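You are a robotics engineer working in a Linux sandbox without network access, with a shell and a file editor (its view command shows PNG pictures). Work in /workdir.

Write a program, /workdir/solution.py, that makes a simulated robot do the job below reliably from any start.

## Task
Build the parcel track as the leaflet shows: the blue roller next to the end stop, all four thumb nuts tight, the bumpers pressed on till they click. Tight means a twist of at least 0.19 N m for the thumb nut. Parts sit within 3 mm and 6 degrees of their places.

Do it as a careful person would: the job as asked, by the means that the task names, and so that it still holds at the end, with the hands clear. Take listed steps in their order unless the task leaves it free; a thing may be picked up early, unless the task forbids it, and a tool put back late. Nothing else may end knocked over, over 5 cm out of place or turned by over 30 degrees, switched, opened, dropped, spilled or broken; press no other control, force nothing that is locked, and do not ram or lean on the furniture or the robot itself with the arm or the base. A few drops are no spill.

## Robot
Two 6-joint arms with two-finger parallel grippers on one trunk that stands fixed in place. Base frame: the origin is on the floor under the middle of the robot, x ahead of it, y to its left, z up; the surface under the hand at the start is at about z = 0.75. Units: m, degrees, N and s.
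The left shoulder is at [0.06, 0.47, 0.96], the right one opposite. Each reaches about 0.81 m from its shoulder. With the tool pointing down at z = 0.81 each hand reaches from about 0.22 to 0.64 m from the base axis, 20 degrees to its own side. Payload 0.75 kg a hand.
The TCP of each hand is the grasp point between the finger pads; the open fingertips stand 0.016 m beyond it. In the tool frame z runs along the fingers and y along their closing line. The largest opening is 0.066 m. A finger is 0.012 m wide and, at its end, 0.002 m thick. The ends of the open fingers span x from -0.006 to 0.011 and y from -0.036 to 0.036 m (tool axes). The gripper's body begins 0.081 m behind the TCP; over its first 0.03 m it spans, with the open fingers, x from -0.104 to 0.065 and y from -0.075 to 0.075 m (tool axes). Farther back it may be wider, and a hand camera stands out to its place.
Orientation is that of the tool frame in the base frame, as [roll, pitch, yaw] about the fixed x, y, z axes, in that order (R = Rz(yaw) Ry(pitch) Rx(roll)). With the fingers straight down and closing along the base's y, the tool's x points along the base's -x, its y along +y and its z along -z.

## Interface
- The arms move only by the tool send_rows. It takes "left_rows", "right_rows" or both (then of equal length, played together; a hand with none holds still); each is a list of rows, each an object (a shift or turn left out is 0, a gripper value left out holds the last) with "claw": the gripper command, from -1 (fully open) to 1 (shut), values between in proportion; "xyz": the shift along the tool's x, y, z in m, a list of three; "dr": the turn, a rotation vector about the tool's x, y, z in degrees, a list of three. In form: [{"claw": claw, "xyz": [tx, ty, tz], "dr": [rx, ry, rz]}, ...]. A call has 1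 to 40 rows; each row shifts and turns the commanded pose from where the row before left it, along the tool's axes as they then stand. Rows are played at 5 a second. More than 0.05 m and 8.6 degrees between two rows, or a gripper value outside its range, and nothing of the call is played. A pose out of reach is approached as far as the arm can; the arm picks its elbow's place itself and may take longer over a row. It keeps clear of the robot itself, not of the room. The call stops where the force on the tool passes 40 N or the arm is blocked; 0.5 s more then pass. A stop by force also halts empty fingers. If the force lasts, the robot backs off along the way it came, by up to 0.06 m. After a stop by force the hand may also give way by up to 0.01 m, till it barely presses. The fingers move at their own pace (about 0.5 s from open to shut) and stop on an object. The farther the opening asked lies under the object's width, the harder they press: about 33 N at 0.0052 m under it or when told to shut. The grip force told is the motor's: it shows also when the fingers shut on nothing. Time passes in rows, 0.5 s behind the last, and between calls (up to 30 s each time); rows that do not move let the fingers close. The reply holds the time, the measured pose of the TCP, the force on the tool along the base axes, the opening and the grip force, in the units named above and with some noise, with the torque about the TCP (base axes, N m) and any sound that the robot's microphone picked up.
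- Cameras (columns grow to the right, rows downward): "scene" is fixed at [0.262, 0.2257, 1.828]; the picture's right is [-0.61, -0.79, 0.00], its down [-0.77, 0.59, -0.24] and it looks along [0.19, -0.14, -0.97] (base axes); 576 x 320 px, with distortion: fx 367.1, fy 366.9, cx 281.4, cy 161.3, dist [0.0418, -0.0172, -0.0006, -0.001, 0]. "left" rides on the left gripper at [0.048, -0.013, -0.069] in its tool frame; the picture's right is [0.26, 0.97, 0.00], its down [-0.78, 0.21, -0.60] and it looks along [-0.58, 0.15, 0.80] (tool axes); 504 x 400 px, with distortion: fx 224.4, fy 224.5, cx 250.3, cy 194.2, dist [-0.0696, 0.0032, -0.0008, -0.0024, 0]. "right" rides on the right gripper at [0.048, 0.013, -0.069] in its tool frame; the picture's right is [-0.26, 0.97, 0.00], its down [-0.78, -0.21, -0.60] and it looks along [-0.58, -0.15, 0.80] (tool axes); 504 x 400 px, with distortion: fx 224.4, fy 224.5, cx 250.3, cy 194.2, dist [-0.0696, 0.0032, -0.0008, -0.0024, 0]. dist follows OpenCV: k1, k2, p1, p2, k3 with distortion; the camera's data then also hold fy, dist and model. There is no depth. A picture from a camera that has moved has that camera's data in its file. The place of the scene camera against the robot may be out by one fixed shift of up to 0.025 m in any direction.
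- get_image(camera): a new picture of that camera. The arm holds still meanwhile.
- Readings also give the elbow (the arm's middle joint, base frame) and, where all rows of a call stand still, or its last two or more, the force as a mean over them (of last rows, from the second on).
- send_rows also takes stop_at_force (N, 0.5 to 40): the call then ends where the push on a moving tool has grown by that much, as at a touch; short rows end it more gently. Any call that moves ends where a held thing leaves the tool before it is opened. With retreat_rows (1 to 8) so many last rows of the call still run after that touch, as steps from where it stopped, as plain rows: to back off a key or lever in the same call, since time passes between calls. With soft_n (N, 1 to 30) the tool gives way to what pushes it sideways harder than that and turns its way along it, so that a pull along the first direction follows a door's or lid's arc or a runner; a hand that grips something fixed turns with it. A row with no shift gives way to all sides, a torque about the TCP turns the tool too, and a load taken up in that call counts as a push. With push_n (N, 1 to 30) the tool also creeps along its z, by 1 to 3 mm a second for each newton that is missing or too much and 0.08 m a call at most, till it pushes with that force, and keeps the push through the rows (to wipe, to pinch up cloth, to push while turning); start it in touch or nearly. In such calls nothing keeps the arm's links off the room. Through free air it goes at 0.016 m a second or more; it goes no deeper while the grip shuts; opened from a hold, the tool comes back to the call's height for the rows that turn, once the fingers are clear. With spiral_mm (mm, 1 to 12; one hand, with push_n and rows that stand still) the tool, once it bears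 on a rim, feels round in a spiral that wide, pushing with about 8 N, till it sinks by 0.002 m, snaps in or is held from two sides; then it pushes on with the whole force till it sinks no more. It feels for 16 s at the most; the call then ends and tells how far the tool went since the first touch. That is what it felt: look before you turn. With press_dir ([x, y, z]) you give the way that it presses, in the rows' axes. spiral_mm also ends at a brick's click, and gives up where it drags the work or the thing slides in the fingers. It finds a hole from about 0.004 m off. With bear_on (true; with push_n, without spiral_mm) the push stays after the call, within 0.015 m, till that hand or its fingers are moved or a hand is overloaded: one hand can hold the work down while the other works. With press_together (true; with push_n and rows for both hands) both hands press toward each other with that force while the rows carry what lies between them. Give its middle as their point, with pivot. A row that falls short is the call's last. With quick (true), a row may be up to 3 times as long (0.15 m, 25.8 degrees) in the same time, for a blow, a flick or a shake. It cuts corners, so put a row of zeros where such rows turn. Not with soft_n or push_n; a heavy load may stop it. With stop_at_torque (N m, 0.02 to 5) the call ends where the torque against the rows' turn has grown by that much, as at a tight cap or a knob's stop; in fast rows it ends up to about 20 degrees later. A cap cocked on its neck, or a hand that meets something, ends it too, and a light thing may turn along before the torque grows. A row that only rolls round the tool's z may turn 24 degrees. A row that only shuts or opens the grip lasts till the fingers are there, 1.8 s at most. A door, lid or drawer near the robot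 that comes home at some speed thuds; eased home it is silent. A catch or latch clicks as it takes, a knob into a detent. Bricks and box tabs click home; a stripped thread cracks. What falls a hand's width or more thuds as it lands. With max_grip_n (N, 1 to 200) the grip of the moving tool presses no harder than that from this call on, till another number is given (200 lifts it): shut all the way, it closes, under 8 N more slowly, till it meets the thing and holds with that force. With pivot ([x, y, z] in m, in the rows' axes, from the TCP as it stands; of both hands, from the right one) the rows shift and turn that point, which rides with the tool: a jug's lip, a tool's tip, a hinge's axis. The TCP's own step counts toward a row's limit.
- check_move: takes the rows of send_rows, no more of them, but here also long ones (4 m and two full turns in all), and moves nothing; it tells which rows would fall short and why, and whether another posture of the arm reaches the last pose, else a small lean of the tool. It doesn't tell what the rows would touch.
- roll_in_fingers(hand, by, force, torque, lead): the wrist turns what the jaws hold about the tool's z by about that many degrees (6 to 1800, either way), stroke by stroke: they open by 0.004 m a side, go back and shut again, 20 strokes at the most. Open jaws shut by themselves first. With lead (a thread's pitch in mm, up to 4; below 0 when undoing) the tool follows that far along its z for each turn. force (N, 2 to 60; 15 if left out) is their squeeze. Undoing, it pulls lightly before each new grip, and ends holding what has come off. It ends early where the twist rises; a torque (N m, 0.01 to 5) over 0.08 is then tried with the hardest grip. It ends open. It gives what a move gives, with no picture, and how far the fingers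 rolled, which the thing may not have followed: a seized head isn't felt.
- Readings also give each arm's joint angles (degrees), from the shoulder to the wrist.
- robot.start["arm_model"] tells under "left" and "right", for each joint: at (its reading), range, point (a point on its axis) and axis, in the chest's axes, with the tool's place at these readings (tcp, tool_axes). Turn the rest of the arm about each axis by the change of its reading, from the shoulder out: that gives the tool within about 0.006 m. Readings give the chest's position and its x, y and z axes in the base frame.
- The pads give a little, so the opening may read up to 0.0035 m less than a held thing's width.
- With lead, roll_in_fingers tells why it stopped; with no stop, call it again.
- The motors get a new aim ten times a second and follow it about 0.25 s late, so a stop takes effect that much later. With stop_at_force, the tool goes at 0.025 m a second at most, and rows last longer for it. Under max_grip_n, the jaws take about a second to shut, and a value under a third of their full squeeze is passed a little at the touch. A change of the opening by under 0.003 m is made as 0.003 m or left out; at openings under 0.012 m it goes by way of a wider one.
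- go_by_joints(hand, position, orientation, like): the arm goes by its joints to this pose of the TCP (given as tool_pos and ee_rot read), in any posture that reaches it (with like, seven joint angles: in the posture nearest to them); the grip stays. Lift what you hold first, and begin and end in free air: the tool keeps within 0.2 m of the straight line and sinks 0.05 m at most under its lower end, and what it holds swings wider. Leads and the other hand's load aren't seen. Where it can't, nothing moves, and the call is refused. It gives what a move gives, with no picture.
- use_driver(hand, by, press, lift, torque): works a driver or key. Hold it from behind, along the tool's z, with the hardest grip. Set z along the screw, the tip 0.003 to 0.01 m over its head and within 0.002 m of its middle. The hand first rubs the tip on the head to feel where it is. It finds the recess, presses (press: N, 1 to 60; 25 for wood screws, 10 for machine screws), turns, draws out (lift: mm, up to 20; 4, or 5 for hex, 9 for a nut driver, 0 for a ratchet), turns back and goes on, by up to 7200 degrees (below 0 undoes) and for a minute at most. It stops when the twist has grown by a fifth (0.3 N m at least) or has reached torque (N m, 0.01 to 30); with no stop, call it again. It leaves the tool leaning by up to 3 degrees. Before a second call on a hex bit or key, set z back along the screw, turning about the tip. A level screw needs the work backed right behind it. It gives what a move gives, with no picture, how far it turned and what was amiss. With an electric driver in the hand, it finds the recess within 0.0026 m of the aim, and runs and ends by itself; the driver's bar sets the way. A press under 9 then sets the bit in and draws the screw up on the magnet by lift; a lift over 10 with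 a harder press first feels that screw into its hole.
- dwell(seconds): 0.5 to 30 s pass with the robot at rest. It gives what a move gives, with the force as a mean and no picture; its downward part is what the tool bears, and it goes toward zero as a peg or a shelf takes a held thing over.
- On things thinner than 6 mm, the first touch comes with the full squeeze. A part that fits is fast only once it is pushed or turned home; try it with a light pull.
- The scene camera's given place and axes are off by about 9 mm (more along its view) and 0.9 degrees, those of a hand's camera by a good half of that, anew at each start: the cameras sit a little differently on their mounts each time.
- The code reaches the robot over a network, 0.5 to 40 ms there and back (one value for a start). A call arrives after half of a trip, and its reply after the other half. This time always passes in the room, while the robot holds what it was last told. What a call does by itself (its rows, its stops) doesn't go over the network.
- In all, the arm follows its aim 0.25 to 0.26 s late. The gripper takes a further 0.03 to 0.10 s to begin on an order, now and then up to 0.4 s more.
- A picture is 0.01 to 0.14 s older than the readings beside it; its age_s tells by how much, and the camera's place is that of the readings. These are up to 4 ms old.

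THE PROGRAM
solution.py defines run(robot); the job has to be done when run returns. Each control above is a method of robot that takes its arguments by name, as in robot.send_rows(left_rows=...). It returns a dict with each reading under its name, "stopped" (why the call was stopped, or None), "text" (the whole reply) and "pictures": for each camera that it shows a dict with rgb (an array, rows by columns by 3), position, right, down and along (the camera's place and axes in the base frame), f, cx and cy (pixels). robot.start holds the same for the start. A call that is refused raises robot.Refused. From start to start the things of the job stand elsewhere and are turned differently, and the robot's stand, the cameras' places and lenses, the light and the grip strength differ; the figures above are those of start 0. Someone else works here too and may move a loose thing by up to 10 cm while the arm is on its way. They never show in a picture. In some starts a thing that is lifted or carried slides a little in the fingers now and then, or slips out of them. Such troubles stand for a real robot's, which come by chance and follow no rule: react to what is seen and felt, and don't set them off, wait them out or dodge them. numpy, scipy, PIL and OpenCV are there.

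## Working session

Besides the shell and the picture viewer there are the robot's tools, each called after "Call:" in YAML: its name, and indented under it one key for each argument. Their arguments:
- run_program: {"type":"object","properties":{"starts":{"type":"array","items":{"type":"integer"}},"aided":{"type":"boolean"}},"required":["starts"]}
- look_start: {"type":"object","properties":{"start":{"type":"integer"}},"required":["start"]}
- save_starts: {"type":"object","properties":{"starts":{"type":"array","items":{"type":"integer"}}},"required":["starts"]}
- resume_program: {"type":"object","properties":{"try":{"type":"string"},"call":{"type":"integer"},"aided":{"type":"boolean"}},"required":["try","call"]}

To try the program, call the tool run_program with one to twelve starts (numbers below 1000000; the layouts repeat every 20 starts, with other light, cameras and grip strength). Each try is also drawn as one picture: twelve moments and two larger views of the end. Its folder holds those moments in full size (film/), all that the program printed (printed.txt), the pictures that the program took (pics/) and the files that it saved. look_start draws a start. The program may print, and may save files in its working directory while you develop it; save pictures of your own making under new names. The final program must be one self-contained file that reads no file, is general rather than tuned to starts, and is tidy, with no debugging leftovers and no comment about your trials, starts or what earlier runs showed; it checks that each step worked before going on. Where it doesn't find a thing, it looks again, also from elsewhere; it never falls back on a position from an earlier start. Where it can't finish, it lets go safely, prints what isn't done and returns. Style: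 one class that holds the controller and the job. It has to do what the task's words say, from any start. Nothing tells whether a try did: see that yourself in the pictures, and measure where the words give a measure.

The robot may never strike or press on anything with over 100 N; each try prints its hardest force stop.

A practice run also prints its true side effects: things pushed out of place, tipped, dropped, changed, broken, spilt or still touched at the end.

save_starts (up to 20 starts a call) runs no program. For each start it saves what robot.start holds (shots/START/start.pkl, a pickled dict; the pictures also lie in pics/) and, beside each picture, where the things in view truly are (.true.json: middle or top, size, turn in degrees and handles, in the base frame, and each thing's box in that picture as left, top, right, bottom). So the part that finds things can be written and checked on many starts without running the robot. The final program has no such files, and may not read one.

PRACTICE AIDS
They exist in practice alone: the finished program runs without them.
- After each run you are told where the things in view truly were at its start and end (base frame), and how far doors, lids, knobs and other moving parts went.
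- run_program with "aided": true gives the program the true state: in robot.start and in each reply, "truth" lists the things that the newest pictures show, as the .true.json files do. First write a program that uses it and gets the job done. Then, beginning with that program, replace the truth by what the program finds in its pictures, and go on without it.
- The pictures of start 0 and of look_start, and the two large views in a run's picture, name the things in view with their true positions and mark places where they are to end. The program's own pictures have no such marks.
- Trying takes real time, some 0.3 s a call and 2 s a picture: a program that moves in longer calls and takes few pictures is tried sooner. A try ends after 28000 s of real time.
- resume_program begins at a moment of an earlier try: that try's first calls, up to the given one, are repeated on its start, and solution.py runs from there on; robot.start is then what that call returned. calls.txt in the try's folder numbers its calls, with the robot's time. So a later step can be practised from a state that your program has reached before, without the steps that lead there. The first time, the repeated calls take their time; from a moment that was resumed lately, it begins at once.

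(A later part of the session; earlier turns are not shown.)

```bash
cd /workdir; cat src/d_parts.py; cat src/e_core.py | head -230
```

```text
# ---------------------------------------------------------------- the kit

# Colours of each material's top and flank in a picture whose mat is as bright as given here.
PAINT = dict(mat=((100, 114, 110), (73, 76, 73)), table=((150, 142, 105), (100, 95, 70)),
             wood=((140, 110, 70), (95, 75, 48)), robot=((35, 35, 35), (30, 30, 30)),
             rail=((145, 153, 156), (65, 72, 73)), floor=((69, 75, 78), (32, 37, 36)),
             chrome=((190, 192, 192), (135, 138, 138)),
             steel=((185, 190, 190), (135, 140, 140)), peg=((130, 136, 134), (93, 97, 95)),
             black=((35, 38, 38), (35, 38, 38)), blue=((63, 107, 175), (38, 62, 100)),
             guide=((200, 170, 60), (125, 105, 35)), hole=((60, 50, 15), (60, 50, 15)),
             nut=((43, 45, 47), (36, 38, 40)), bore=((11, 12, 13), (11, 12, 13)),
             brass=((160, 125, 40), (75, 56, 22)),
             bumper=((194, 99, 45), (165, 84, 38)), stop=((155, 60, 51), (135, 50, 42)))

# The frame's origin is its middle at the height of the rails' tops; x runs across it and y along it.
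MAT, MAT_TOP, RAIL_TOP = ((-0.25, 0.124), (-0.44, 0.44)), 0.758, 0.804
RAIL_X, STUD_Y, PEG_Y, STOP_Y = 0.076, 0.115, 0.184, -0.182
SLOT_Y = 0.046 * np.arange(3, -4, -1)
STUD_TOP, PEG_TOP, FLOOR, STOP_DEPTH, ROLLER_ENTRY = 0.0235, 0.017, -0.0365, 0.026, 0.021

# Heights over its seat at which a nut meets the stud and its thread, the thread's pitch, and the twist asked for.
NUT_ENTRY, THREAD, PITCH, TIGHT = 0.0095, 0.006, 0.001, 0.19

# The tilts at which a nut can rest on the mat with the heights of its middle, the steps in which it is righted,
# and how far its knob is from its middle.
NUT_RESTS, NEXT_TILT, KNOB = {0: 0.009, 38: 0.011, 90: 0.0126, 180: 0.009}, {180: 90, 90: 0, 38: 0}, 0.003


def frame_solids():
    bottom, groove = MAT_TOP - RAIL_TOP, -0.012
    solids = [box((-0.068, 0.068), (-0.2, 0.2), (bottom, FLOOR), "floor")]
    for x in (-RAIL_X, RAIL_X):
        xs = (x - 0.008, x + 0.008)
        sides = [[(0.2, groove), (0.2, 0)]]
        for y in SLOT_Y:
            sides += [[(y + s * 0.0047, groove), (y + s * 0.0047, -0.004), (y + s * 0.0063, 0)] for s in (1, -1)]
        sides += [[(STOP_Y + s * 0.0036, groove), (STOP_Y + s * 0.0036, -0.003), (STOP_Y + s * 0.0055, 0)]
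                  for s in (1, -1)] + [[(-0.2, groove), (-0.2, 0)]]
        solids += [polyhedron([(a, b, c) for a in xs for b, c in first + second], "rail")
                   for first, second in zip(sides[::2], sides[1::2])]
        solids += [box(xs, (-0.2, 0.2), (bottom, -STOP_DEPTH), "rail"),
                   box(xs, (STOP_Y + 0.0036, 0.2), (-STOP_DEPTH, groove), "rail"),
                   box(xs, (-0.2, STOP_Y - 0.0036), (-STOP_DEPTH, groove), "rail"),
                   box(np.sign(x) * np.array([0.0845, 0.087]), (STOP_Y - 0.012, STOP_Y + 0.012), (bottom, 0), "rail")]
        solids += [cylinder((x, y, 0), (x, y, STUD_TOP), 0.0025, "steel", step=0.0015) for y in (-STUD_Y, STUD_Y)]
        solids.append(cylinder((x, PEG_Y, 0), (x, PEG_Y, PEG_TOP), 0.0037, "peg", rims=(0,), step=0.0015))
    return solids


def bench_solids():
    """Mat, table and the ledge behind them, in the axes that the frame has at first."""
    top = MAT_TOP - RAIL_TOP
    return [box(*MAT, (top - 0.008, top), "mat", edges=False),
            box((-0.272, 0.15), (-0.8, 0.8), (top - 0.05, top - 0.008), "table", edges=False),
            box((0.124, 0.133), (-0.44, 0.44), (top, top + 0.026), "wood", edges=False)]


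def roller_solids(paint):
    return [cylinder((-0.0642, 0, 0), (0.0642, 0, 0), 0.013, paint, step=0.002),
            cylinder((-0.066, 0, 0), (0.066, 0, 0), 0.0108, paint, sides=False, step=0.001),
            cylinder((-0.0662, 0, 0), (0.0662, 0, 0), 0.0093, "black", sides=False, step=0.0015),
            cylinder((-0.0828, 0, 0), (0.0828, 0, 0), 0.0039, "chrome", step=0.0015)]


def bore(x, mouth, radius, paint):
    return cylinder((x, 0, 0.75 * mouth), (x, 0, 1.006 * mouth), radius, paint, rims=(1,), sides=False, step=0.001)


# Each part has its origin in its middle, its length along x and its width, between the fingers, along y.
# It looks the same when turned about spins, and counts as found where its template matches with that score.
KINDS = dict(
    stop=dict(title="end stop",
              solids=[box((-0.0824, 0.0824), (-0.0024, 0.0024), (-0.0304, 0.0304), "stop")],
              count=1, size=(0.166, 0.006, 0.062), spins=None, score=0.64),
    guide=dict(title="side guide",
               solids=[box((-0.155, 0.155), (-0.0075, 0.0075), (-0.007, 0.007), "guide")]
               + [bore(x, 0.007, 0.0037, "hole") for x in (-STUD_Y, STUD_Y)],
               count=2, size=(0.31, 0.015, 0.014), spins=None, score=0.66),
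    blue=dict(title="blue roller",
              solids=roller_solids("blue"), count=1, size=(0.166, 0.026, 0.026), spins=EX, score=0.6),
    steel=dict(title="steel roller",
               solids=roller_solids("chrome"), count=6, size=(0.166, 0.026, 0.026), spins=EX, score=0.53),
    bumper=dict(title="bumper",
                solids=[cylinder((0, 0, -0.01), (0, 0, 0.008), 0.0139, "bumper", step=0.001),
                        cylinder((0, 0, -0.011), (0, 0, 0.01), 0.012, "bumper", sides=False, step=0.001),
                        cylinder((0, 0, 0.01), (0, 0, 0.011), 0.008, "bumper", rims=(1,), sides=False, step=0.001)],
                count=2, size=(0.028, 0.028, 0.022), spins=EZ, score=0.78),
    nut=dict(title="thumb nut",
             solids=[cylinder((0, 0, -0.003), (0, 0, 0.008), 0.0126, "nut", step=0.001),
                     cylinder((0, 0, -0.0035), (0, 0, 0.009), 0.0116, "nut", sides=False, step=0.001),
                     cylinder((0, 0, -0.009), (0, 0, -0.0035), 0.0068, "brass", rims=(0,), step=0.001),
                     bore(0, 0.009, 0.0032, "bore"), bore(0, -0.009, 0.0032, "bore")],
             count=4, size=(0.025, 0.025, 0.018), spins=EZ, score=0.78))


def postures(kind, toppled):
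    """The heights of its middle at which a part may lie on the mat, each with the turns that it may have there."""
    if KINDS[kind]["spins"] is not EZ:
        return [(KINDS[kind]["size"][2] / 2, [turn(EZ, yaw) for yaw in range(0, 180, 5 if kind == "guide" else 10)])]
    if kind != "nut" or not toppled:
        return [(KINDS[kind]["size"][2] / 2, [np.eye(3)])]
    return [(height, [turn(EZ, yaw) @ turn(EY, tilt) for yaw in range(0, 360, 15 if tilt % 180 else 360)])
            for tilt, height in NUT_RESTS.items()]


def variants(kind):
    """Turns that leave a part looking the same and that a grasp may make use of."""
    if kind in ("nut", "bumper"):
        return [pose(rotation=turn(EZ, a)) for a in range(0, 360, 10)]
    rolls = range(-36, 37, 4) if kind in ("steel", "blue") else [0]
    return [pose(rotation=turn(EZ, a) @ turn(EX, b)) for a in (0, 180) for b in rolls]


def pinch(point, lean, depth):
    """The pose of a leaning tool whose fingertips reach so far past a point."""
    R = turn(EY, -lean) @ DOWN
    return pose(point - R @ (0.0025, 0, 0.016 - depth), R)


def grasp(kind, lean, offset=0.0, roll=0.0):
    """The tool's pose on a part: leaning along it, offset from its middle and rolled about its length."""
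    height, depth, lowest = dict(steel=(0, 0.007, -0.008), blue=(0, 0.007, -0.008), stop=(0.016, 0.008, 0.006),
                                 guide=(0, 0.005, -0.0045), nut=(KNOB, 0.007, -0.005),
                                 bumper=(0.002, 0.008, -0.006))[kind]
    if roll:
        depth, lowest = 0.008, -1
    T = pinch((offset, 0, height), lean, depth)
    T[2, 3] += max(0, lowest - carry(T, FINGERTIP)[:, 2].min())
    return pose(rotation=turn(EX, roll)) @ T


def tipping_grasps(first, last, leans=(10, 5, 0, 15, 20), depths=(0.006, 0.004, 0.002)):
    """Grasps with their costs that lean one way on a nut at its first tilt, and the other way at its last."""
    return [(0.012 / depth, pose(rotation=turn(EZ, 90 - 90 * side))
             @ pinch(KNOB * EZ, lean + side * (first + last) / 2, depth))
            for depth in depths for lean in leans for side in (1, -1)]


def level(T, kind):
    """The pose of a part that lies flat, with the heading and place that T has."""
    heading = np.arctan2(T[1, 0], T[0, 0]) if kind not in ("nut", "bumper") else 0.0
    return pose(T[:3, 3], about_z(heading))


# ---------------------------------------------------------------- controller and job

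# How far the joints' readings may be off for good, and how far besides from one posture to the next.
JOINT_DOUBT, SLACK = np.radians([(1.5, 1.5, 1.5, 3, 2, 3.5), (0.1, 0.15, 0.2, 0.35, 0.3, 0.35)])

# How long and round parts may move in the fingers, how a part may be off on the mat and in its seat,
# and by what share its size may differ from its model's.
SLIP, SLIDE = spread((5, 0.5, 4), (1, 8, 1)), spread((4, 0.5, 4), (0.5, 2, 0.5))
SHOVE, ASKEW, SIZE_DOUBT = spread((6, 6, 0.2), (0.2, 0.2, 5)), spread((3, 3, 7), 3), 0.02

# How well, in mm and degrees, the pose of a part that has just been found on the mat is known.
ON_MAT = (4.5, 4.5, 0.3), (0.3, 0.3, 4)

# The direction, in the tool's frame, in which a hand camera looks past the fingertips.
LINE_OF_SIGHT = unit((-0.3, 0, 1))

# The height map for keeping clear: its cell, the margins that are kept, and its extent.
CELL, MARGINS = 0.0015, (0.0015, 0.003, 0.006, 0.012)
MAP_CORNER, MAP_SHAPE = np.array([0.0, -0.75]), (680, 1000)


class ParcelTrack:
    """Builds the parcel track.

    One Kalman filter holds the errors of both arms and of all cameras together with the poses of the frame and
    the parts; every picture is matched against the parts' edges and refines it. The arms are driven joint by
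    joint with their friction allowed for. A step that fails raises RuntimeError."""

    def __init__(self, robot):
        self.robot, self.troubles = robot, (RuntimeError, ValueError, robot.Refused)
        self.bodies, self.cov = {}, np.zeros((0, 0))
        self.q, self.aim, self.command, self.opening, self.claw, self.mount = {}, {}, {}, {}, {}, {}
        self.bias = {hand: np.zeros((2, 6)) for hand in HANDS}
        self.held, self.adrift = dict.fromkeys(HANDS), dict.fromkeys(HANDS, False)
        self.heard, self.mirages, self.frame_seen = "", [], False
        self.read(robot.start)
        for hand in HANDS:
            given = make_view(robot.start["pictures"][hand])["given"]
            self.mount[hand] = inverse(self.reading(robot.start, hand)) @ given
            self.add(hand + " base", None, shoulder(hand), spread(2, 0.3))
            self.add(hand, hand + " base", None, np.diag(np.r_[JOINT_DOUBT, SLACK] ** 2), offset=np.zeros(12))
            self.add(hand + " camera", hand, self.mount[hand], spread(4.5, 0.4))
            self.claw[hand] = -1.0
        self.add("scene camera", None, make_view(robot.start["pictures"]["scene"])["given"], spread(12, 0.8))
        self.add("frame", None, pose((0.55, 0, RAIL_TOP)), np.zeros((6, 6)), solids=frame_solids())
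        self.add("bench", None, self.where("frame"), np.zeros((6, 6)), solids=bench_solids())

    # ------------------------------------------------------------ where things are

    def add(self, name, parent, T, cov, **more):
        span = slice(len(self.cov), len(self.cov) + len(cov))
        self.cov = block_diag(self.cov, cov)
        self.bodies[name] = dict(parent=parent, pose=T, span=span, **more)

    def put(self, name, parent, T, mm, degrees, axes=np.eye(3)):
        """Forget what was known of a part; it is now at T on parent, give or take so much along the axes."""
        body, P = self.bodies[name], self.where(parent)
        cov = spread(mm, degrees, P[:3, :3].T @ axes)
        spins = KINDS[body["kind"]]["spins"] if "kind" in body else None
        if spins is not None:
            axis = P[:3, :3].T @ T[:3, :3] @ spins
            keep = block_diag(np.eye(3), np.eye(3) - np.outer(axis, axis))
            cov = keep @ cov @ keep
        self.cov[body["span"]] = self.cov[:, body["span"]] = 0
        self.cov[body["span"], body["span"]] = cov
        body.update(parent=parent, pose=inverse(P) @ T)

    def locate(self, name):
        """A body's pose in the room, and how the filter's errors move it."""
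        if name is None:
            return np.eye(4), np.zeros((6, len(self.cov)))
        body = self.bodies[name]
        P, G = self.locate(body["parent"])
        local, own = body["pose"], np.eye(6)
        if name in HANDS:
            local, J = chain(self.q[name] + self.offset(name))
            own = np.hstack([J, J])
        T = P @ local
        G = lever(T[:3, 3] - P[:3, 3]) @ G
        G[:, body["span"]] += block_diag(P[:3, :3], P[:3, :3]) @ own
        return T, G

    def where(self, name):
        return self.locate(name)[0]

    def offset(self, hand):
        return self.bodies[hand]["offset"].reshape(2, 6).sum(0)

    def tool_at(self, hand, q):
        return self.bodies[hand + " base"]["pose"] @ chain(q + self.offset(hand))[0]

    def solve(self, hand, T):
        """The joint readings at which the tool truly is at T, or None."""
        q = joints_for(inverse(self.bodies[hand + " base"]["pose"]) @ T)
        if q is not None:
            q = q - self.offset(hand)
            if (q > JOINT_RANGE[0]).all() and (q < JOINT_RANGE[1]).all():
                return q

    def reach(self, hand, T, slack=0.004):
        """The joint readings for T or, where that is just out of reach, for a pose a little nearer."""
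        inward = unit((shoulder(hand)[:3, 3] - T[:3, 3] + WRIST * T[:3, 2]) * (1, 1, 0))
        for shift in np.linspace(0, slack, 26):
            q = self.solve(hand, pose(shift * inward) @ T)
            if q is not None:
                return q
        raise RuntimeError(f"the {hand} arm cannot reach there")

    def parts(self, *kinds):
        return [name for name, body in self.bodies.items()
                if body.get("kind") in (kinds or KINDS) and not body.get("lost")]

    def round(self, name):
        return KINDS[self.bodies[name]["kind"]]["spins"] is EZ

    def ends(self, name):
        """The two points of a part, in its own axes, at which it meets the frame."""
        return np.outer((-1, 1), EX) * min(STUD_Y, KINDS[self.bodies[name]["kind"]]["size"][0] / 2)

    def things(self, without=()):
        names = [name for name in ["frame"] + self.parts() if name not in without]
        return [(self.bodies[name]["solids"], self.where(name)) for name in names]

    def gripper(self, hand):
        return finger(1, self.opening[hand]) + finger(-1, self.opening[hand]) + palm(hand)

    def jostle(self):
        """The frame stands loose, so that work on it may have moved it a little."""
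        span = self.bodies["frame"]["span"]
        self.cov[span, span] += spread((0.4, 0.4, 0), (0, 0, 0.12))

    # ------------------------------------------------------------ seeing

    def picture(self, eye):
        """A new picture, with a mask over what the grippers hide."""
        view = make_view(self.robot.get_image(camera=eye)["pictures"][eye])
        if eye in HANDS:
            self.follow(eye, self.q[eye], view["given"] @ inverse(self.mount[eye]))
        view.update(name=eye + " camera", grippers=[(self.gripper(hand), self.where(hand)) for hand in HANDS])
        view["blind"] = view["robot"] = silhouette(view, self.where(view["name"]), view["grippers"], 4)
        return view

    def setting(self, view, name):
        """All else that may show around a body in a picture."""
        view["blind"] = view["robot"] * (self.bodies[name]["parent"] not in HANDS)
        return self.things([name]) + [(self.bodies["bench"]["solids"], self.where("bench"))] + view["grippers"]

    def measure(self, view, name, least=0.4, doubt=None, solids=None, others=None):
        """Match a body's edges in a picture and let the filter learn from it; tells the share that matched.

        doubt is the covariance of a slip or shove, which is believed only where it explains more edges."""
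        (camera, Gc), (T, Gt), body = self.locate(view["name"]), self.locate(name), self.bodies[name]
        H, span = Gt - lever(T[:3, 3] - camera[:3, 3]) @ Gc, body["span"]
        prior = H @ self.cov @ H.T + spread(0.15, 0.05)
        targets, others, shifted = [(solids or body["solids"], T)], others or self.setting(view, name), False
        fit = align(view, camera, targets, others, T[:3, 3], prior)
        if doubt is not None:
            wide = prior + H[:, span] @ doubt @ H[:, span].T
            rival = align(view, camera, targets, others, T[:3, 3], wide)
            shifted = rival["share"] > fit["share"] + 0.12 and rival["count"] > fit["count"] + 6
            fit, prior = (rival, wide) if shifted else (fit, prior)
        view["fit"] = fit
        view["shifted"] = shifted  # DEV
        if fit["share"] < least or fit["count"] < 14:
            return 0.0
        if shifted:
            self.cov[span, span] += doubt
        ray = fit["middle"] - camera[:3, 3]
        self.learn(H, prior, fit, np.r_[ray, 0, 0, 0] * SIZE_DOUBT * ("kind" in body))
        return fit["share"]

    def learn(self, H, prior, fit, unsure):
        """Update the filter from a fit that may be off by some multiple of the twist unsure."""
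        information, sureness = fit["information"], np.linalg.inv(prior)
        evidence = (sureness + information) @ fit["twist"]
        discount = np.eye(6) - np.outer(information @ unsure, unsure) / (1 + unsure @ information @ unsure)
        after = np.linalg.inv(sureness + discount @ information)
        gain = self.cov @ H.T @ sureness
        self.cov -= gain @ (prior - after) @ gain.T
        self.cov = (self.cov + self.cov.T) / 2
        change = gain @ after @ discount @ evidence
        for body in self.bodies.values():
            if "offset" in body:
                body["offset"] += change[body["span"]]
            else:
                body["pose"] = motion(change[body["span"]], body["pose"][:3, 3]) @ body["pose"]

    def trace(self, view, name):
        """Look for a long part's ends all along its line, and take it to be there if they show clearly better."""
        body, camera, others = self.bodies[name], self.where(view["name"]), self.setting(view, name)
        best, first = (0.0, 0.0), view["fit"]
        for shift in np.arange(-9, 10) * 0.012:
            T = self.where(name) @ pose(shift * EX)
            fit = align(view, camera, [(body["solids"], T)], others, T[:3, 3], spread((5, 1, 1), 0.4, T[:3, :3]), 200)
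            if (fit["share"] > max(0.45, first["share"] + 0.1) and fit["ends"] > max(0.35, first["ends"] + 0.2)
                    and fit["count"] > 1.1 * first["count"] + 4):
                best = max(best, (fit["share"] + fit["ends"], shift + fit["twist"][:3] @ T[:3, 0]))
        if abs(best[1]) > 0.004:
            body["pose"] = body["pose"] @ pose(best[1] * EX)
            self.cov[body["span"], body["span"]] += spread((5, 0, 0), 0, body["pose"][:3, :3])
            return self.measure(view, name)

    def look(self, eye, name, wary=True):
        """Take a picture and measure the frame and a part in it; tells how well the part matched."""
        view = self.picture(eye)
        self.measure(view, "frame")
        self.frame_seen |= view["fit"]["share"] > 0.33
        doubt = SHOVE if name not in self.held.values() else SLIDE if self.round(name) else SLIP
        share = self.measure(view, name, doubt=doubt if wary else None)
        if wary and self.held[eye] != name and not self.round(name) and view["fit"]["ends"] < 0.4:
            share = self.trace(view, name) or share
            share = share if view["fit"]["ends"] > 0.2 else min(share, 0.45)
        return share

    # ------------------------------------------------------------ moving

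    @staticmethod
    def reading(reply, hand):
        return pose(reply[hand + "_tool_pos"],
                    Rotation.from_euler("xyz", reply[hand + "_ee_rot"], degrees=True).as_matrix())

    def follow(self, hand, q, T):
        """Take over joint readings, sharpened by the finer reading T of the tool's pose."""
        tool, J = chain(q)
        weight = np.array([1 / 0.00012] * 3 + [1 / 0.0007] * 3)
        miss = difference(inverse(shoulder(hand)) @ T, tool)
        q = q + np.linalg.lstsq(np.vstack([J * weight[:, None], np.eye(6) / 0.0007]),
                                np.r_[miss * weight, np.zeros(6)], rcond=None)[0]
        if hand in self.bodies:
            body = self.bodies[hand]
```

```bash
cd /workdir; tail -n +231 src/e_core.py
```

```text
            slack = slice(body["span"].start + 6, body["span"].stop)
            fade = np.exp(-np.linalg.norm(q - self.q[hand]) / np.radians(40))
            body["offset"][6:] *= fade
            self.cov[slack] *= fade
            self.cov[:, slack] *= fade
            self.cov[slack, slack] += (1 - fade ** 2) * np.diag(SLACK ** 2)
        self.q[hand] = q

    def read(self, reply):
        for hand in HANDS:
            q = np.radians(np.delete(reply[hand + "_joint angles"], 2)) * SENSE[hand]
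            self.follow(hand, q, self.reading(reply, hand))
            self.opening[hand] = reply[hand + "_opening"]
        self.last = reply
        self.heard += "".join(line for line in reply["text"].lower().splitlines() if "heard" in line)

    def band(self, hand, q):
        return friction_band(q) + self.bias[hand]

    def jump(self, hand, q):
        """Go by joints, which also tells anew what the arm is commanded to."""
        aim = q - self.band(hand, q).mean(0)
        T = shoulder(hand) @ chain(aim)[0]
        self.read(self.robot.go_by_joints(
            hand=hand, position=T[:3, 3].tolist(), like=np.insert(np.degrees(aim) * SENSE[hand], 2, 0).tolist(),
            orientation=Rotation.from_matrix(T[:3, :3]).as_euler("xyz", degrees=True).tolist()))
        self.believe(hand, aim)
        self.adrift[hand] = False

    def believe(self, hand, aim):
        self.aim[hand], self.command[hand] = aim, chain(aim)[0]

    def send(self, hand, aims, claws=None, free=True):
        """Play joint commands as rows, one or more for each, rounded as the robot rounds them.

        Being stopped is a failure only where the way should have been free."""
        rows, aim, T = [], self.aim[hand], self.command[hand]
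        for goal, claw in zip(aims, claws or [None] * len(aims)):
            goal = np.r_[goal[:2], max(goal[2], STRAIGHTEST), goal[3:]]
            whole = difference(chain(goal)[0], chain(aim)[0])
            n = int(max(np.linalg.norm(whole[:3]) / 0.044, np.linalg.norm(whole[3:]) / 0.14)) + 1
            self.claw[hand] = float(self.claw[hand] if claw is None else claw)
            for aim in np.linspace(aim, goal, n + 1)[1:]:
                step = inverse(T) @ chain(aim)[0] if np.abs(whole).max() > 1e-9 else np.eye(4)
                xyz, dr = np.round(step[:3, 3], 4), np.round(np.degrees(rotvec(step[:3, :3])), 2)
                T = T @ motion(np.r_[xyz, np.radians(dr)])
                rows.append(dict(xyz=xyz.tolist(), dr=dr.tolist(), claw=self.claw[hand]))
        for first in range(0, len(rows), 40):
            self.read(self.robot.send_rows(**{hand + "_rows": rows[first:first + 40]}))
            self.adrift[hand] |= bool(self.last["stopped"]) or "out of reach" in self.last["text"]
            if self.last["stopped"]:
                self.believe(hand, self.q[hand])
                if free:
                    raise RuntimeError(f"the {hand} arm was stopped: {self.last['stopped']}")
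                return
        self.aim[hand], self.command[hand] = aim, T

    def lead(self, hand, path, start=None, aim=None):
        """Commands that drag the joints along a path against their friction, and the way each moved last."""
        at = self.q[hand] if start is None else start
        aim, way, aims = self.aim[hand] if aim is None else aim, np.zeros(6), []
        for q in path:
            moves = np.abs(q - at) > DEAD_ZONE
            turned = np.where(moves, np.sign(q - at), way)
            low, high = self.band(hand, q)
            lag = np.where(turned > 0, low, high)
            ready = np.where(turned != way, at - lag, aim)
            if len(path) > 1 and not aims and np.abs(ready - aim).max() > 0.004:
                aims.append(ready)
            at, way = np.where(moves, q, at), turned
            aim = np.where(way != 0, at - lag, aim)
            aims.append(aim)
        return aims, way

    def drive(self, hand, path, free=True, claw=None, pause=0):
        """Follow a path of joint readings, after so many rows' pause for the fingers. In free air, the miss tells
        the joints' friction or, once the robot has cut a command short, what the arm is commanded to."""
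        aims, way = self.lead(hand, path)
        aims = [self.aim[hand]] * pause + aims + aims[-1:]
        self.send(hand, aims, [claw] * len(aims), free)
        miss = (self.q[hand] - path[-1]) * (way != 0)
        if free and self.adrift[hand]:
            self.believe(hand, self.aim[hand] + 0.8 * miss)
        elif free and np.degrees(path[-1][2]) > STRAIGHT + 22:
            self.bias[hand] += np.clip(miss, -0.009, 0.009) * np.where(way > 0, [[0.3], [0.12]], [[0.12], [0.3]])
            self.bias[hand] = np.clip(self.bias[hand], -0.015, 0.015)

    def line(self, hand, A, B, step):
        """Joint readings along the straight way from pose A to pose B."""
        twist = difference(B, A)
        n = int(max(np.linalg.norm(twist[:3]), 0.2 * np.linalg.norm(twist[3:])) / step) + 1
        path = [self.solve(hand, motion(twist * s, A[:3, 3]) @ A) for s in np.arange(1, n) / n]
        return [q for q in path if q is not None] + [self.reach(hand, B)]

    def glide(self, hand, T, step=0.008, free=True, claw=None):
        self.drive(hand, self.line(hand, self.where(hand), T, step), free, claw)

    def miss(self, hand, T):
        """How far the fingers, or the ends of what they hold, are from where they would be with the tool at T."""
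        points, name = 0.03 * np.array([EX, -EX, EY, -EY]), self.held[hand]
        if name:
            points = carry(self.bodies[name]["pose"], self.ends(name))
        return np.linalg.norm((carry(T, points) - carry(self.where(hand), points)) * (1, 1, 0.3), axis=1).max()

    def settle(self, hand, T, tolerance=0.0012, tries=5):
        """Correct the tool's pose till it is at T."""
        for _ in range(tries):
            if self.miss(hand, T) > tolerance:
                self.glide(hand, T, 0.005)

    def press(self, hand, newtons):
        """Bear down on what the hand is blocked by, and ease what it feels of a sideways push."""
        felt = np.r_[self.last[hand + "_contact_force"], self.last[hand + "_torque"]]
        excess = (felt - np.r_[newtons * EZ, 0, 0, 0]) * (0.6, 0.6, 1, 0.3, 0.3, 0.3)
        aims = list(self.aim[hand] + np.outer((0.35, 0.7, 1, 1), chain(self.q[hand])[1].T @ excess / STIFFNESS))
        self.send(hand, aims, free=False)

    def relax(self, hand):
        """Stop bearing on anything, without moving."""
        self.send(hand, [self.q[hand] - self.band(hand, self.q[hand]).mean(0)] * 2, free=False)

    def comes_up(self, hand):
        """Whether the hand, with what it holds, follows a pull upward, or springs up as the pull is eased."""
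        low = self.where(hand)
        for height in (0.005, 0.008, 0.011):
            self.glide(hand, raised(low, height), 0.003, free=False)
            if self.where(hand)[2, 3] > low[2, 3] + 0.0025:
                break
            if self.last[hand + "_contact_force"][2] < -9:
                self.relax(hand)
                return self.where(hand)[2, 3] > low[2, 3] + 0.003
        return True

    def jaws(self, hand, opening):
        self.send(hand, [self.aim[hand]] * 3, [claw_for(opening)] * 3)

    # ------------------------------------------------------------ keeping clear

    def relief(self, without=()):
        """Height maps of all that stands on the bench, grown by each of the margins."""
        without = [*without, *self.held.values()]
        behind = MAP_CORNER[0] + CELL * np.arange(MAP_SHAPE[0]) - self.where("bench")[0, 3]
        profile = np.interp(behind, [0.121, 0.122, 0.151, 0.153, 0.175, 0.28], [0, 0.027, 0.027, 0.105, 0.105, 0.4])
        heights = np.repeat(MAT_TOP + profile[:, None], MAP_SHAPE[1], 1).astype(np.float32)
        for solids, T in self.things(without):
            for solid in solids:
                cells = (carry(T, solid["hull"])[:, :2] - MAP_CORNER) / CELL
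                (i, j), (k, m) = np.clip([cells.min(0), cells.max(0) + 2], 0, MAP_SHAPE).astype(int)
                spots = np.moveaxis(np.mgrid[i:k, j:m], 0, -1).reshape(-1, 2) * CELL + MAP_CORNER
                eye = np.r_[T[:2, 3], 100.0]
                rays = np.c_[spots - eye[:2], np.full(len(spots), RAIL_TOP - 100)] / (100 - RAIL_TOP)
                tops = 100 - cast([([solid], T)], eye, rays)[0].reshape(k - i, m - j)
                heights[i:k, j:m] = np.maximum(heights[i:k, j:m], tops)
        return np.stack([cv2.dilate(heights, disc(round(margin / CELL))) + margin for margin in MARGINS], -1)

    @staticmethod
    def intrusion(relief, points):
        """How deep the points reach into each margin."""
        i, j = np.clip(np.round((points[:, :2] - MAP_CORNER) / CELL).astype(int), 0, np.subtract(MAP_SHAPE, 1)).T
        return np.maximum(relief[i, j] - points[:, 2:], 0).max(0)

    @staticmethod
    def fingers_skin(opening):
        one = FINGER_SKIN + (0, opening / 2, 0)
        return np.vstack([one, one * (1, -1, 1)])

    def effort(self, hand, T, relief=None, opening=0.066):
        """How awkward a tool pose is: stretched arm, strained wrist, tight space. Infinite where it won't do."""
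        q = self.solve(hand, T)
        if q is None:
            return np.inf
        bend, roll, pitch, twist = np.degrees(q[2:]) - (STRAIGHT, 0, 0, 0)
        if bend < 19.5 or pitch < 12 or abs(twist) > 160 or abs(roll) > 135:
            return np.inf
        cost = (max(0, 45 - bend) / 18) ** 2 + (max(0, 28 - bend) / 2.5) ** 2
        cost += (max(0, 40 - pitch) / 15) ** 2 + (twist / 140) ** 6 + (roll / 110) ** 4
        if T[0, 3] < TRUNK_FRONT + 0.16:
            points = carry(shoulder(hand) @ chain(q)[0], np.vstack([PALM_SKIN[hand], self.fingers_skin(opening)[::9]]))
            clearance = np.maximum(points[:, 0] - TRUNK_FRONT, points[:, 2] - TRUNK_TOP).min()
            cost += (max(0, 0.02 - clearance) / 0.008) ** 2 if clearance > -0.005 else np.inf
        if relief is not None:
            tips = self.intrusion(relief, carry(T, self.fingers_skin(opening)))
            body = self.intrusion(relief, carry(T, PALM_SKIN[hand]))
            if tips[0] > 0.0005 or body[1] > 0:
                return np.inf
            cost += np.minimum(tips / 0.003, 1) @ (0, 2, 0.4, 0) + np.minimum(body / 0.005, 1) @ (0, 0, 3, 1)
        return cost

    def travel(self, hand, T, claw=None):
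        """Take the tool to T over everything in between, with room for what it holds to slide a little."""
        goal, start, relief, name = self.reach(hand, T, 0.01), self.where(hand), self.relief(), self.held[hand]
        cloud = [self.fingers_skin(self.opening[hand])[::2], PALM_SKIN[hand]]
        if name:
            load = carry(self.bodies[name]["pose"], skin(self.bodies[name]["solids"], 0.005))
            cloud += [load, load + 0.008 * EZ]
        elif claw is not None:
            cloud.append(self.fingers_skin(0.033 * (1 - claw))[::2])
        cloud = np.vstack(cloud)

        def sweep(a, b):
            poses = [self.tool_at(hand, q) for q in np.linspace(a, b, 7)]
            size = sum(max(np.linalg.norm(d[:3]) / 0.03, np.linalg.norm(d[3:]) / 0.1)
                       for d in map(difference, poses[1:], poses))
            n = int(1.15 * size) + 2
            return [a + (b - a) * (s - np.sin(2 * np.pi * s) / 12) for s in np.arange(1, n + 1) / n]

        for height in min(start[2, 3], T[2, 3]) + np.arange(0, 0.3, 0.012):
            first, second = (self.reach(hand, raised(A, max(0, height - A[2, 3])), 0.1) for A in (start, T))
            depth = np.array([self.intrusion(relief, carry(self.tool_at(hand, q), cloud))
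                              for q in np.linspace(first, second, 2 * len(sweep(first, second)) + 1)])
            short = np.abs(second - first).max() < 0.12
            if not depth[:, 2 if short else 3].any():
                corners = [self.q[hand], first, second, goal]
                legs = [sweep(a, b) for a, b in zip(corners, corners[1:]) if np.abs(b - a).max() > 0.002]
                path = [q for leg in legs for q in leg + leg[-1:]] + [goal]
                return self.drive(hand, path, claw=claw)
        raise RuntimeError(f"the {hand} arm finds no free way")

    def home(self, hand):
        return pose((0.3, 0.56 * SIDE[hand], 0.95), turn(EZ, 15 * SIDE[hand]) @ DOWN)

    def at_home(self, hand):
        return np.linalg.norm(self.where(hand)[:3, 3] - self.home(hand)[:3, 3]) < 0.05

    def park(self, hand):
        if not self.at_home(hand):
            self.travel(hand, self.home(hand))
        if self.adrift[hand]:
            self.jump(hand, self.solve(hand, self.home(hand)))
```

```bash
cd /workdir; head -n 300 src/f_job.py
```

```text
    # ------------------------------------------------------------ finding things

    def find_fingers(self, hand):
        """Find out how the hand camera sits against the fingers."""
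        for attempt, opening in enumerate((0.066, 0.04, 0.066, 0.05, 0.066, 0.04)):
            if attempt in (2, 4):
                self.jump(hand, self.solve(hand, self.home(hand) @ pose(rotation=turn(EY, -12 * attempt))))
            self.jaws(hand, opening)
            view = self.picture(hand)
            view["blind"] = 0 * view["robot"]
            backdrop = [([box((-9, 9), (-9, 9), (0.3, 0.4), "table", edges=False)], self.where(hand))]
            tips = [finger(side, self.opening[hand])[0] for side in (1, -1)]
            share = self.measure(view, hand, 0.75, solids=tips, others=backdrop)
            if share and attempt % 2:
                return self.jaws(hand, 0.066)
        raise RuntimeError(f"the {hand} camera does not show its fingers")

    def gaze(self, hand, target, distance, heading, pitch):
        """The tool pose from which the hand camera looks at a point past the fingertips."""
        R = turn(EZ, heading) @ turn(EY, -pitch) @ DOWN
        return pose(target - R @ (self.mount[hand][:3, 3] + distance * LINE_OF_SIGHT), R)

    def find_frame(self):
        """Find the frame from above or, failing that, with a hand camera."""
        frame = self.bodies["frame"]
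        for eye in ("scene", "scene", "left", "right"):
            if eye in HANDS:
                self.jump(eye, self.solve(eye, pose((0.36, 0.1 * SIDE[eye], 1.05), DOWN)))
            view = self.picture(eye)
            camera, region, found = self.where(view["name"]), ((0.35, 0.75), (-0.25, 0.25)), False
            turns = [turn(EZ, yaw) for yaw in range(-15, 16, 3)]
            for _, T in search(view, camera, frame["solids"], RAIL_TOP, region, turns, 0.004)[:3]:
                if not found:
                    self.put("frame", None, T, (15, 15, 0.2), (0.05, 0.05, 1.5))
                    if not self.parts():
                        self.bodies["bench"]["pose"] = T
                    found = self.measure(view, "frame", 0.4)
            if eye in HANDS:
                self.jump(eye, self.solve(eye, self.home(eye)))
            if found:
                return
        raise RuntimeError("the frame is nowhere to be seen")

    def face(self, hand, target, distance, axis=EZ, without=(), dip=0.65):
        """Point the hand camera at something, across a level axis if one is given, from where the arm is at ease
        and clear of the other hand. Tells the pose taken, which differs from those without, or None."""
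        relief, tool, gripper = self.relief(), self.where(other(hand)), self.gripper(other(hand))
        cloud, options = np.vstack([self.fingers_skin(0.066)[::6], PALM_SKIN[hand][::2]]), []
        for more, heading, pitch in itertools.product(np.arange(5) * 0.03, range(-120, 121, 12), range(0, 61, 10)):
            T = self.gaze(hand, target, distance + more, heading, pitch)
            ray = T[:3, :3] @ LINE_OF_SIGHT
            if SIDE[hand] * ray[1] < 0.2 and all(ray @ U[:3, :3] @ LINE_OF_SIGHT < 0.9 for U in without):
                cost = 30 * more + 9 * (ray[:2] @ axis[:2]) ** 2 + 25 * (ray[2] + dip) ** 2
                options.append((cost + self.effort(hand, T), T))
        for cost, T in sorted(options, key=rating):
            if np.isfinite(cost) and self.effort(hand, T, relief) < self.effort(hand, T) + 0.5:
                way = [self.tool_at(hand, q) for q in np.linspace(self.solve(hand, T), self.q[hand], 8)[:5]]
                if all(gap(gripper, carry(inverse(raised(tool, height)) @ U, cloud)) > 0.03
                       for U in way for height in (0, -0.04, 0.02)):
                    self.travel(hand, T, claw=-1)
                    return T

    def missing(self, *kinds):
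        """Those of the kinds of which some parts are unaccounted for."""
        return [kind for kind in kinds or KINDS if len(self.parts(kind)) < KINDS[kind]["count"]]

    def spot(self, view, region=MAT):
        """Enter the missing parts that show in a picture, within a region of the bench."""
        from_above, bench = view["name"] == "scene camera", self.where("bench")
        xs, ys = bench[:2, 3:] + np.clip(region, *np.add(MAT, (0.005, -0.005)).T[..., None])
        cuts = np.linspace(*ys, 5 if from_above else 3)
        for kind in self.missing():
            shape, camera, tries = KINDS[kind], self.where(view["name"]), 0
            view["blind"] = view["robot"] | silhouette(view, camera, self.things(), 1)
            hits = [hit for strip in zip(cuts, cuts[1:]) for height, turns in postures(kind, not from_above)
                    for hit in search(view, camera, shape["solids"], MAT_TOP + height, (xs, strip), turns,
                                      0.0025, bench, (0.08, 0.25, 1) if kind == "steel" else (1, 1, 1))]
            for score, T in sorted(hits, key=rating, reverse=True):
                if score < shape["score"] - 0.03 * (not from_above) or tries > 10 or not self.missing(kind):
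                    break
                refuted = any(k == kind and np.linalg.norm(T[:3, 3] - at) < 0.015 for k, at in self.mirages)
                if (from_above and refuted) or self.taken(kind, T):
                    continue
                name, tries = self.enter(kind, T), tries + 1
                if kind != "steel" or not from_above:
                    least = 0.45 if from_above or kind == "steel" else 0.55
                    sure = self.measure(view, name, least)
                    self.bodies[name]["lost"] = not sure or self.taken(kind, self.where(name), name)

    def seek(self, *kinds, dip=0.92):
        """Look for missing parts all over the mat with the hand cameras."""
        for y, x in itertools.product((0.33, 0.11, -0.33, -0.11), (-0.17, 0.02)):
            if self.missing(*kinds):
                hand, target = HANDS[y < 0], carry(self.where("bench"), (x, y, MAT_TOP - RAIL_TOP))
                self.park(other(hand))
                if self.face(hand, target, 0.26, dip=dip) is not None:
                    view = self.picture(hand)
                    self.measure(view, "frame")
                    self.spot(view, np.add.outer((x, y), (-0.14, 0.14)))

    def survey(self):
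        """Find the frame and the parts on the mat anew, from above; what doesn't show stays where it was last seen."""
        for hand in HANDS:
            self.park(hand)
        known = []
        for name in self.loose():
            if self.bodies[name]["parent"] is None:
                known.append((self.bodies[name]["kind"], self.where(name)))
                self.bodies[name]["lost"] = True
        view = self.picture("scene")
        if not self.measure(view, "frame", 0.3, SHOVE):
            self.find_frame()
        self.spot(view)
        for kind, T in known:
            if self.missing(kind) and not self.taken(kind, T):
                self.enter(kind, T)

    def taken(self, kind, T, itself=None):
        """Whether a part at T would lie where something else is known to be."""
        spine = carry(T, np.outer(np.linspace(-0.4, 0.4, 9), EX) * KINDS[kind]["size"][0])
        for name in ["frame"] + [name for name in self.parts() if name != itself]:
            size = (0.168, 0.4) if name == "frame" else KINDS[self.bodies[name]["kind"]]["size"][:2]
            offsets = carry(inverse(level(self.where(name), "frame")), spine)[:, :2]
            if (np.abs(offsets) < np.array(size) / 2 + 0.006).all(1).any():
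                return True
        return False

    def enter(self, kind, T):
        name = next((name for name, body in self.bodies.items() if body.get("kind") == kind and body["lost"]),
                    f"{kind} {len(self.parts(kind)) + 1}")
        if name not in self.bodies:
            self.add(name, None, T, np.zeros((6, 6)), kind=kind, solids=KINDS[kind]["solids"], turned=0, running=None)
        self.bodies[name].update(lost=False, fitted=False)
        self.put(name, None, T, *ON_MAT)
        return name

    def learn_arm(self, hand):
        """Look at the frame from several sides, which tells the arm's errors."""
        F, side, seen = self.where("frame"), SIDE[hand], 0
        for x, y, distance, heading, pitch in ((-0.03, 0.03, 0.3, -15, 10), (-0.04, 0.08, 0.2, -55, 5),
                                               (-0.02, 0.1, 0.18, 10, 35), (-0.04, 0.02, 0.17, -45, 40),
                                               (-0.06, 0.13, 0.16, -95, 25)):
            T = self.gaze(hand, carry(F, (x, side * y, 0)), distance, side * heading, pitch)
            while self.effort(hand, T) > 3 and T[0, 3] > 0.2:
                T = pose((-0.015, 0.008 * side, 0)) @ T
            if self.solve(hand, T) is not None:
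                self.travel(hand, T)
                view = self.picture(hand)
                seen += bool(self.measure(view, "frame", 0.45))
        if seen < 2:
            raise RuntimeError(f"the {hand} camera cannot make out the frame")

    def prepare(self):
        for hand in HANDS:
            self.jump(hand, self.solve(hand, self.home(hand)))
        for hand in HANDS:
            self.find_fingers(hand)
        self.find_frame()
        for hand in HANDS[::-1]:
            self.learn_arm(hand)
            self.park(hand)
        self.bodies["bench"]["pose"] = self.where("frame")
        self.spot(self.picture("scene"))
        self.seek()

    # ------------------------------------------------------------ picking and placing

    def grasps(self, kind, passing=False, roll=0):
        """Grasps to choose from, the easiest first; for passing a part on, only such as leave room on it."""
        offsets = dict(stop=(0, 0.025, 0.05), guide=(0, 0.025, 0.045, 0.065), nut=(0,), bumper=(0,)).get(
            kind, (0, 0.012, 0.024, 0.036))
        rises = dict(steel=(0, 0.003), blue=(0, 0.003), nut=(0, 0.003, 0.006)).get(kind, (0,))
        leans = [*range(0, 45, 5), *np.arange(45, 59, 2.5)] if KINDS[kind]["spins"] is EZ else range(0, 51, 10)
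        leans = leans[:-1] if kind == "stop" else leans
        options = [((lean / 35) ** 2 + (offset / 0.03) ** 2 + rise / 0.003,
                    raised(grasp(kind, lean, -offset - (kind == "nut") * rise / 3, r), rise))
                   for lean in leans for offset in offsets for rise in rises for r in {roll, -roll}
                   if not passing or (lean >= 20 and offset >= offsets[2])]
        return sorted(options, key=rating)

    def room(self, kind, G=np.eye(4)):
        """The opening with which the fingers come to a part and leave it."""
        return self.width(kind, G) + (0.008 if KINDS[kind]["spins"] is EX else 0.011)

    @staticmethod
    def width(kind, G):
        """How wide a part is between the fingers of a grasp."""
        size = KINDS[kind]["size"]
        return size[1] * abs(G[1, 1]) + size[2] * abs(G[2, 1]) if kind == "guide" else size[1]

    def stance(self, hand, kind, T, G, relief):
        """The least awkward way for a hand with grasp G to have a part at T: its effort, and the part's pose."""
        options, opening = [], self.room(kind, G)
        for S in variants(kind):
            cost = self.effort(hand, T @ S @ G, None, opening) + (np.arccos(np.clip(S[2, 2], -1, 1)) / 0.4) ** 2
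            if np.isfinite(cost) and self.solve(hand, T @ S @ raised(G, 0.035)) is not None:
                options.append((cost, T @ S))
        best = (np.inf, None)
        for cost, U in sorted(options, key=rating):
            if cost < best[0]:
                cost += self.effort(hand, U @ G, relief, opening) - self.effort(hand, U @ G, None, opening)
                best = min(best, (cost, U), key=rating)
        return best

    def plan(self, hand, name, places, **which):
        """The best grasp for having a part at all of these places: its effort, itself, and the part's first pose."""
        kind, relief, best = self.bodies[name]["kind"], self.relief([name]), (np.inf, None, None)
        for cost, G in self.grasps(kind, **which):
            for T in places[::-1]:
                if cost < best[0]:
                    more, U = self.stance(hand, kind, T, G, relief)
                    cost += more
            if cost < best[0]:
                best = (cost, G, U)
        return best

    def lying(self, name):
        return level(self.where(name), self.bodies[name]["kind"])

    def axis(self, name):
        """The direction of a long part's length, or of a round part's bore."""
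        return self.where(name)[:3, 2 if KINDS[self.bodies[name]["kind"]]["spins"] is EZ else 0]

    def holds(self, hand, name):
        width = self.width(self.bodies[name]["kind"], inverse(self.where(name)) @ self.where(hand))
        return width - 0.0045 < self.opening[hand] < width + 0.003

    def grip(self, hand, name, G, back):
        """From a look at a part, close in on it along back and, unless a finger lands on something, take it."""
        opening = self.room(self.bodies[name]["kind"], G)
        self.glide(hand, self.where(name) @ pose(0.022 * back) @ G, claw=claw_for(opening))
        self.settle(hand, self.where(name) @ pose(0.022 * back) @ G, 0.0015)
        self.glide(hand, self.where(name) @ G, 0.005)
        short = difference(inverse(self.where(name)) @ self.where(hand), G)[:3] @ back
        if short < 0.005 or np.abs(self.last[hand + "_contact_force"][2]) < 9:
            self.settle(hand, self.where(name) @ G, 0.0012, 3)
            self.jaws(hand, 0)
            if self.holds(hand, name):
                return
            if self.opening[hand] < 0.002 and self.bodies[name]["parent"] is None:
                self.mirages.append((self.bodies[name]["kind"], self.where(name)[:3, 3]))
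            self.jaws(hand, opening)
        self.glide(hand, self.where(name) @ pose(0.035 * back) @ G)
        raise RuntimeError(f"the grip on {name} failed")

    def seize(self, hand, name, G, U):
        """Go to a part that is at U, look at it and shut the fingers on it. A poor match is not believed: the
        part is then looked at from the side."""
        body, poses, up = self.bodies[name], [], U[2, :3] if self.round(name) else EZ
        body["pose"], hover = inverse(self.where(body["parent"])) @ U, pose(0.035 * up) @ G
        self.travel(hand, U @ hover, claw=-1)
        seen = self.look(hand, name)
        while seen < 0.5 and len(poses) < 2:
            T = self.face(hand, self.where(name)[:3, 3], 0.16, self.axis(name), poses)
            if T is None:
                break
            if not poses and body["parent"] is None:
                self.put(name, None, self.where(name), *ON_MAT)
            poses.append(T)
            seen = max(seen, self.look(hand, name))
        if not seen:
            body["lost"] = True
            self.mirages.append((body["kind"], U[:3, 3]))
            raise RuntimeError(f"{name} is not where it was")
        if self.miss(hand, self.where(name) @ hover) > 0.012:
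            self.travel(hand, self.where(name) @ hover)
            self.look(hand, name, wary=not poses)
        self.grip(hand, name, G, up)

    def pick(self, hand, name, G, U):
        if self.bodies[name]["parent"] is None:
            self.bodies[name]["rest"] = U
        self.seize(hand, name, G, U)
        self.attach(hand, name)
        self.glide(hand, raised(self.where(hand), 0.03))

    def meeting(self, giver, name, grip, G):
        """Where a long part can pass from grasp grip to the other hand's grasp G: the effort, the part's pose,
        and the turn between the two hands' ideas of its axes."""
        kind, relief, best = self.bodies[name]["kind"], self.relief([name]), (np.inf, None, None)
        facing = turn(EZ, 180 * (G[0, 3] * grip[0, 3] > 0))
        cloud = np.vstack([self.fingers_skin(0.066), self.fingers_skin(self.room(kind, G)), PALM_SKIN[other(giver)]])
        gripper = finger(1, self.width(kind, grip)) + finger(-1, self.width(kind, grip)) + palm(giver)
        spins = []
        for spin in range(-80, 81, 10) if KINDS[kind]["spins"] is EX else [0]:
            S = pose(rotation=facing @ turn(EX, spin))
            clearance = min(gap(gripper, carry(inverse(grip) @ S @ G @ pose((0, 0, -back)), cloud))
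                            for back in (0, 0.02, 0.04))
            spins += [(max(0, 0.025 - clearance) / 0.005, S)] * int(clearance > 0.008)
        surface = skin(KINDS[kind]["solids"], 0.008)
        for yaw, y, height, x, roll in itertools.product((0, -20, 20), (0, -0.07, 0.07), (0.05, 0.07, 0.09),
                                                         (0.13, 0.17, 0.22), range(-50, 51, 10)):
            R = turn(EZ, yaw + 90 * SIDE[giver] * np.sign(grip[0, 3])) @ turn(EX, roll)
            H = pose((self.where("frame")[0, 3] - x, y, MAT_TOP + height), R)
            base = 15 * height + abs(yaw) / 30 + abs(y) * 7 + 3 * (H @ grip)[2, 1] ** 2
            if base < best[0] and not self.intrusion(relief, carry(H, surface)).any():
                base += self.effort(giver, H @ grip, relief, 0.05)
                for cost, S in spins:
                    cost += base + 3 * (H @ S @ G)[2, 1] ** 2
                    if cost < best[0]:
```

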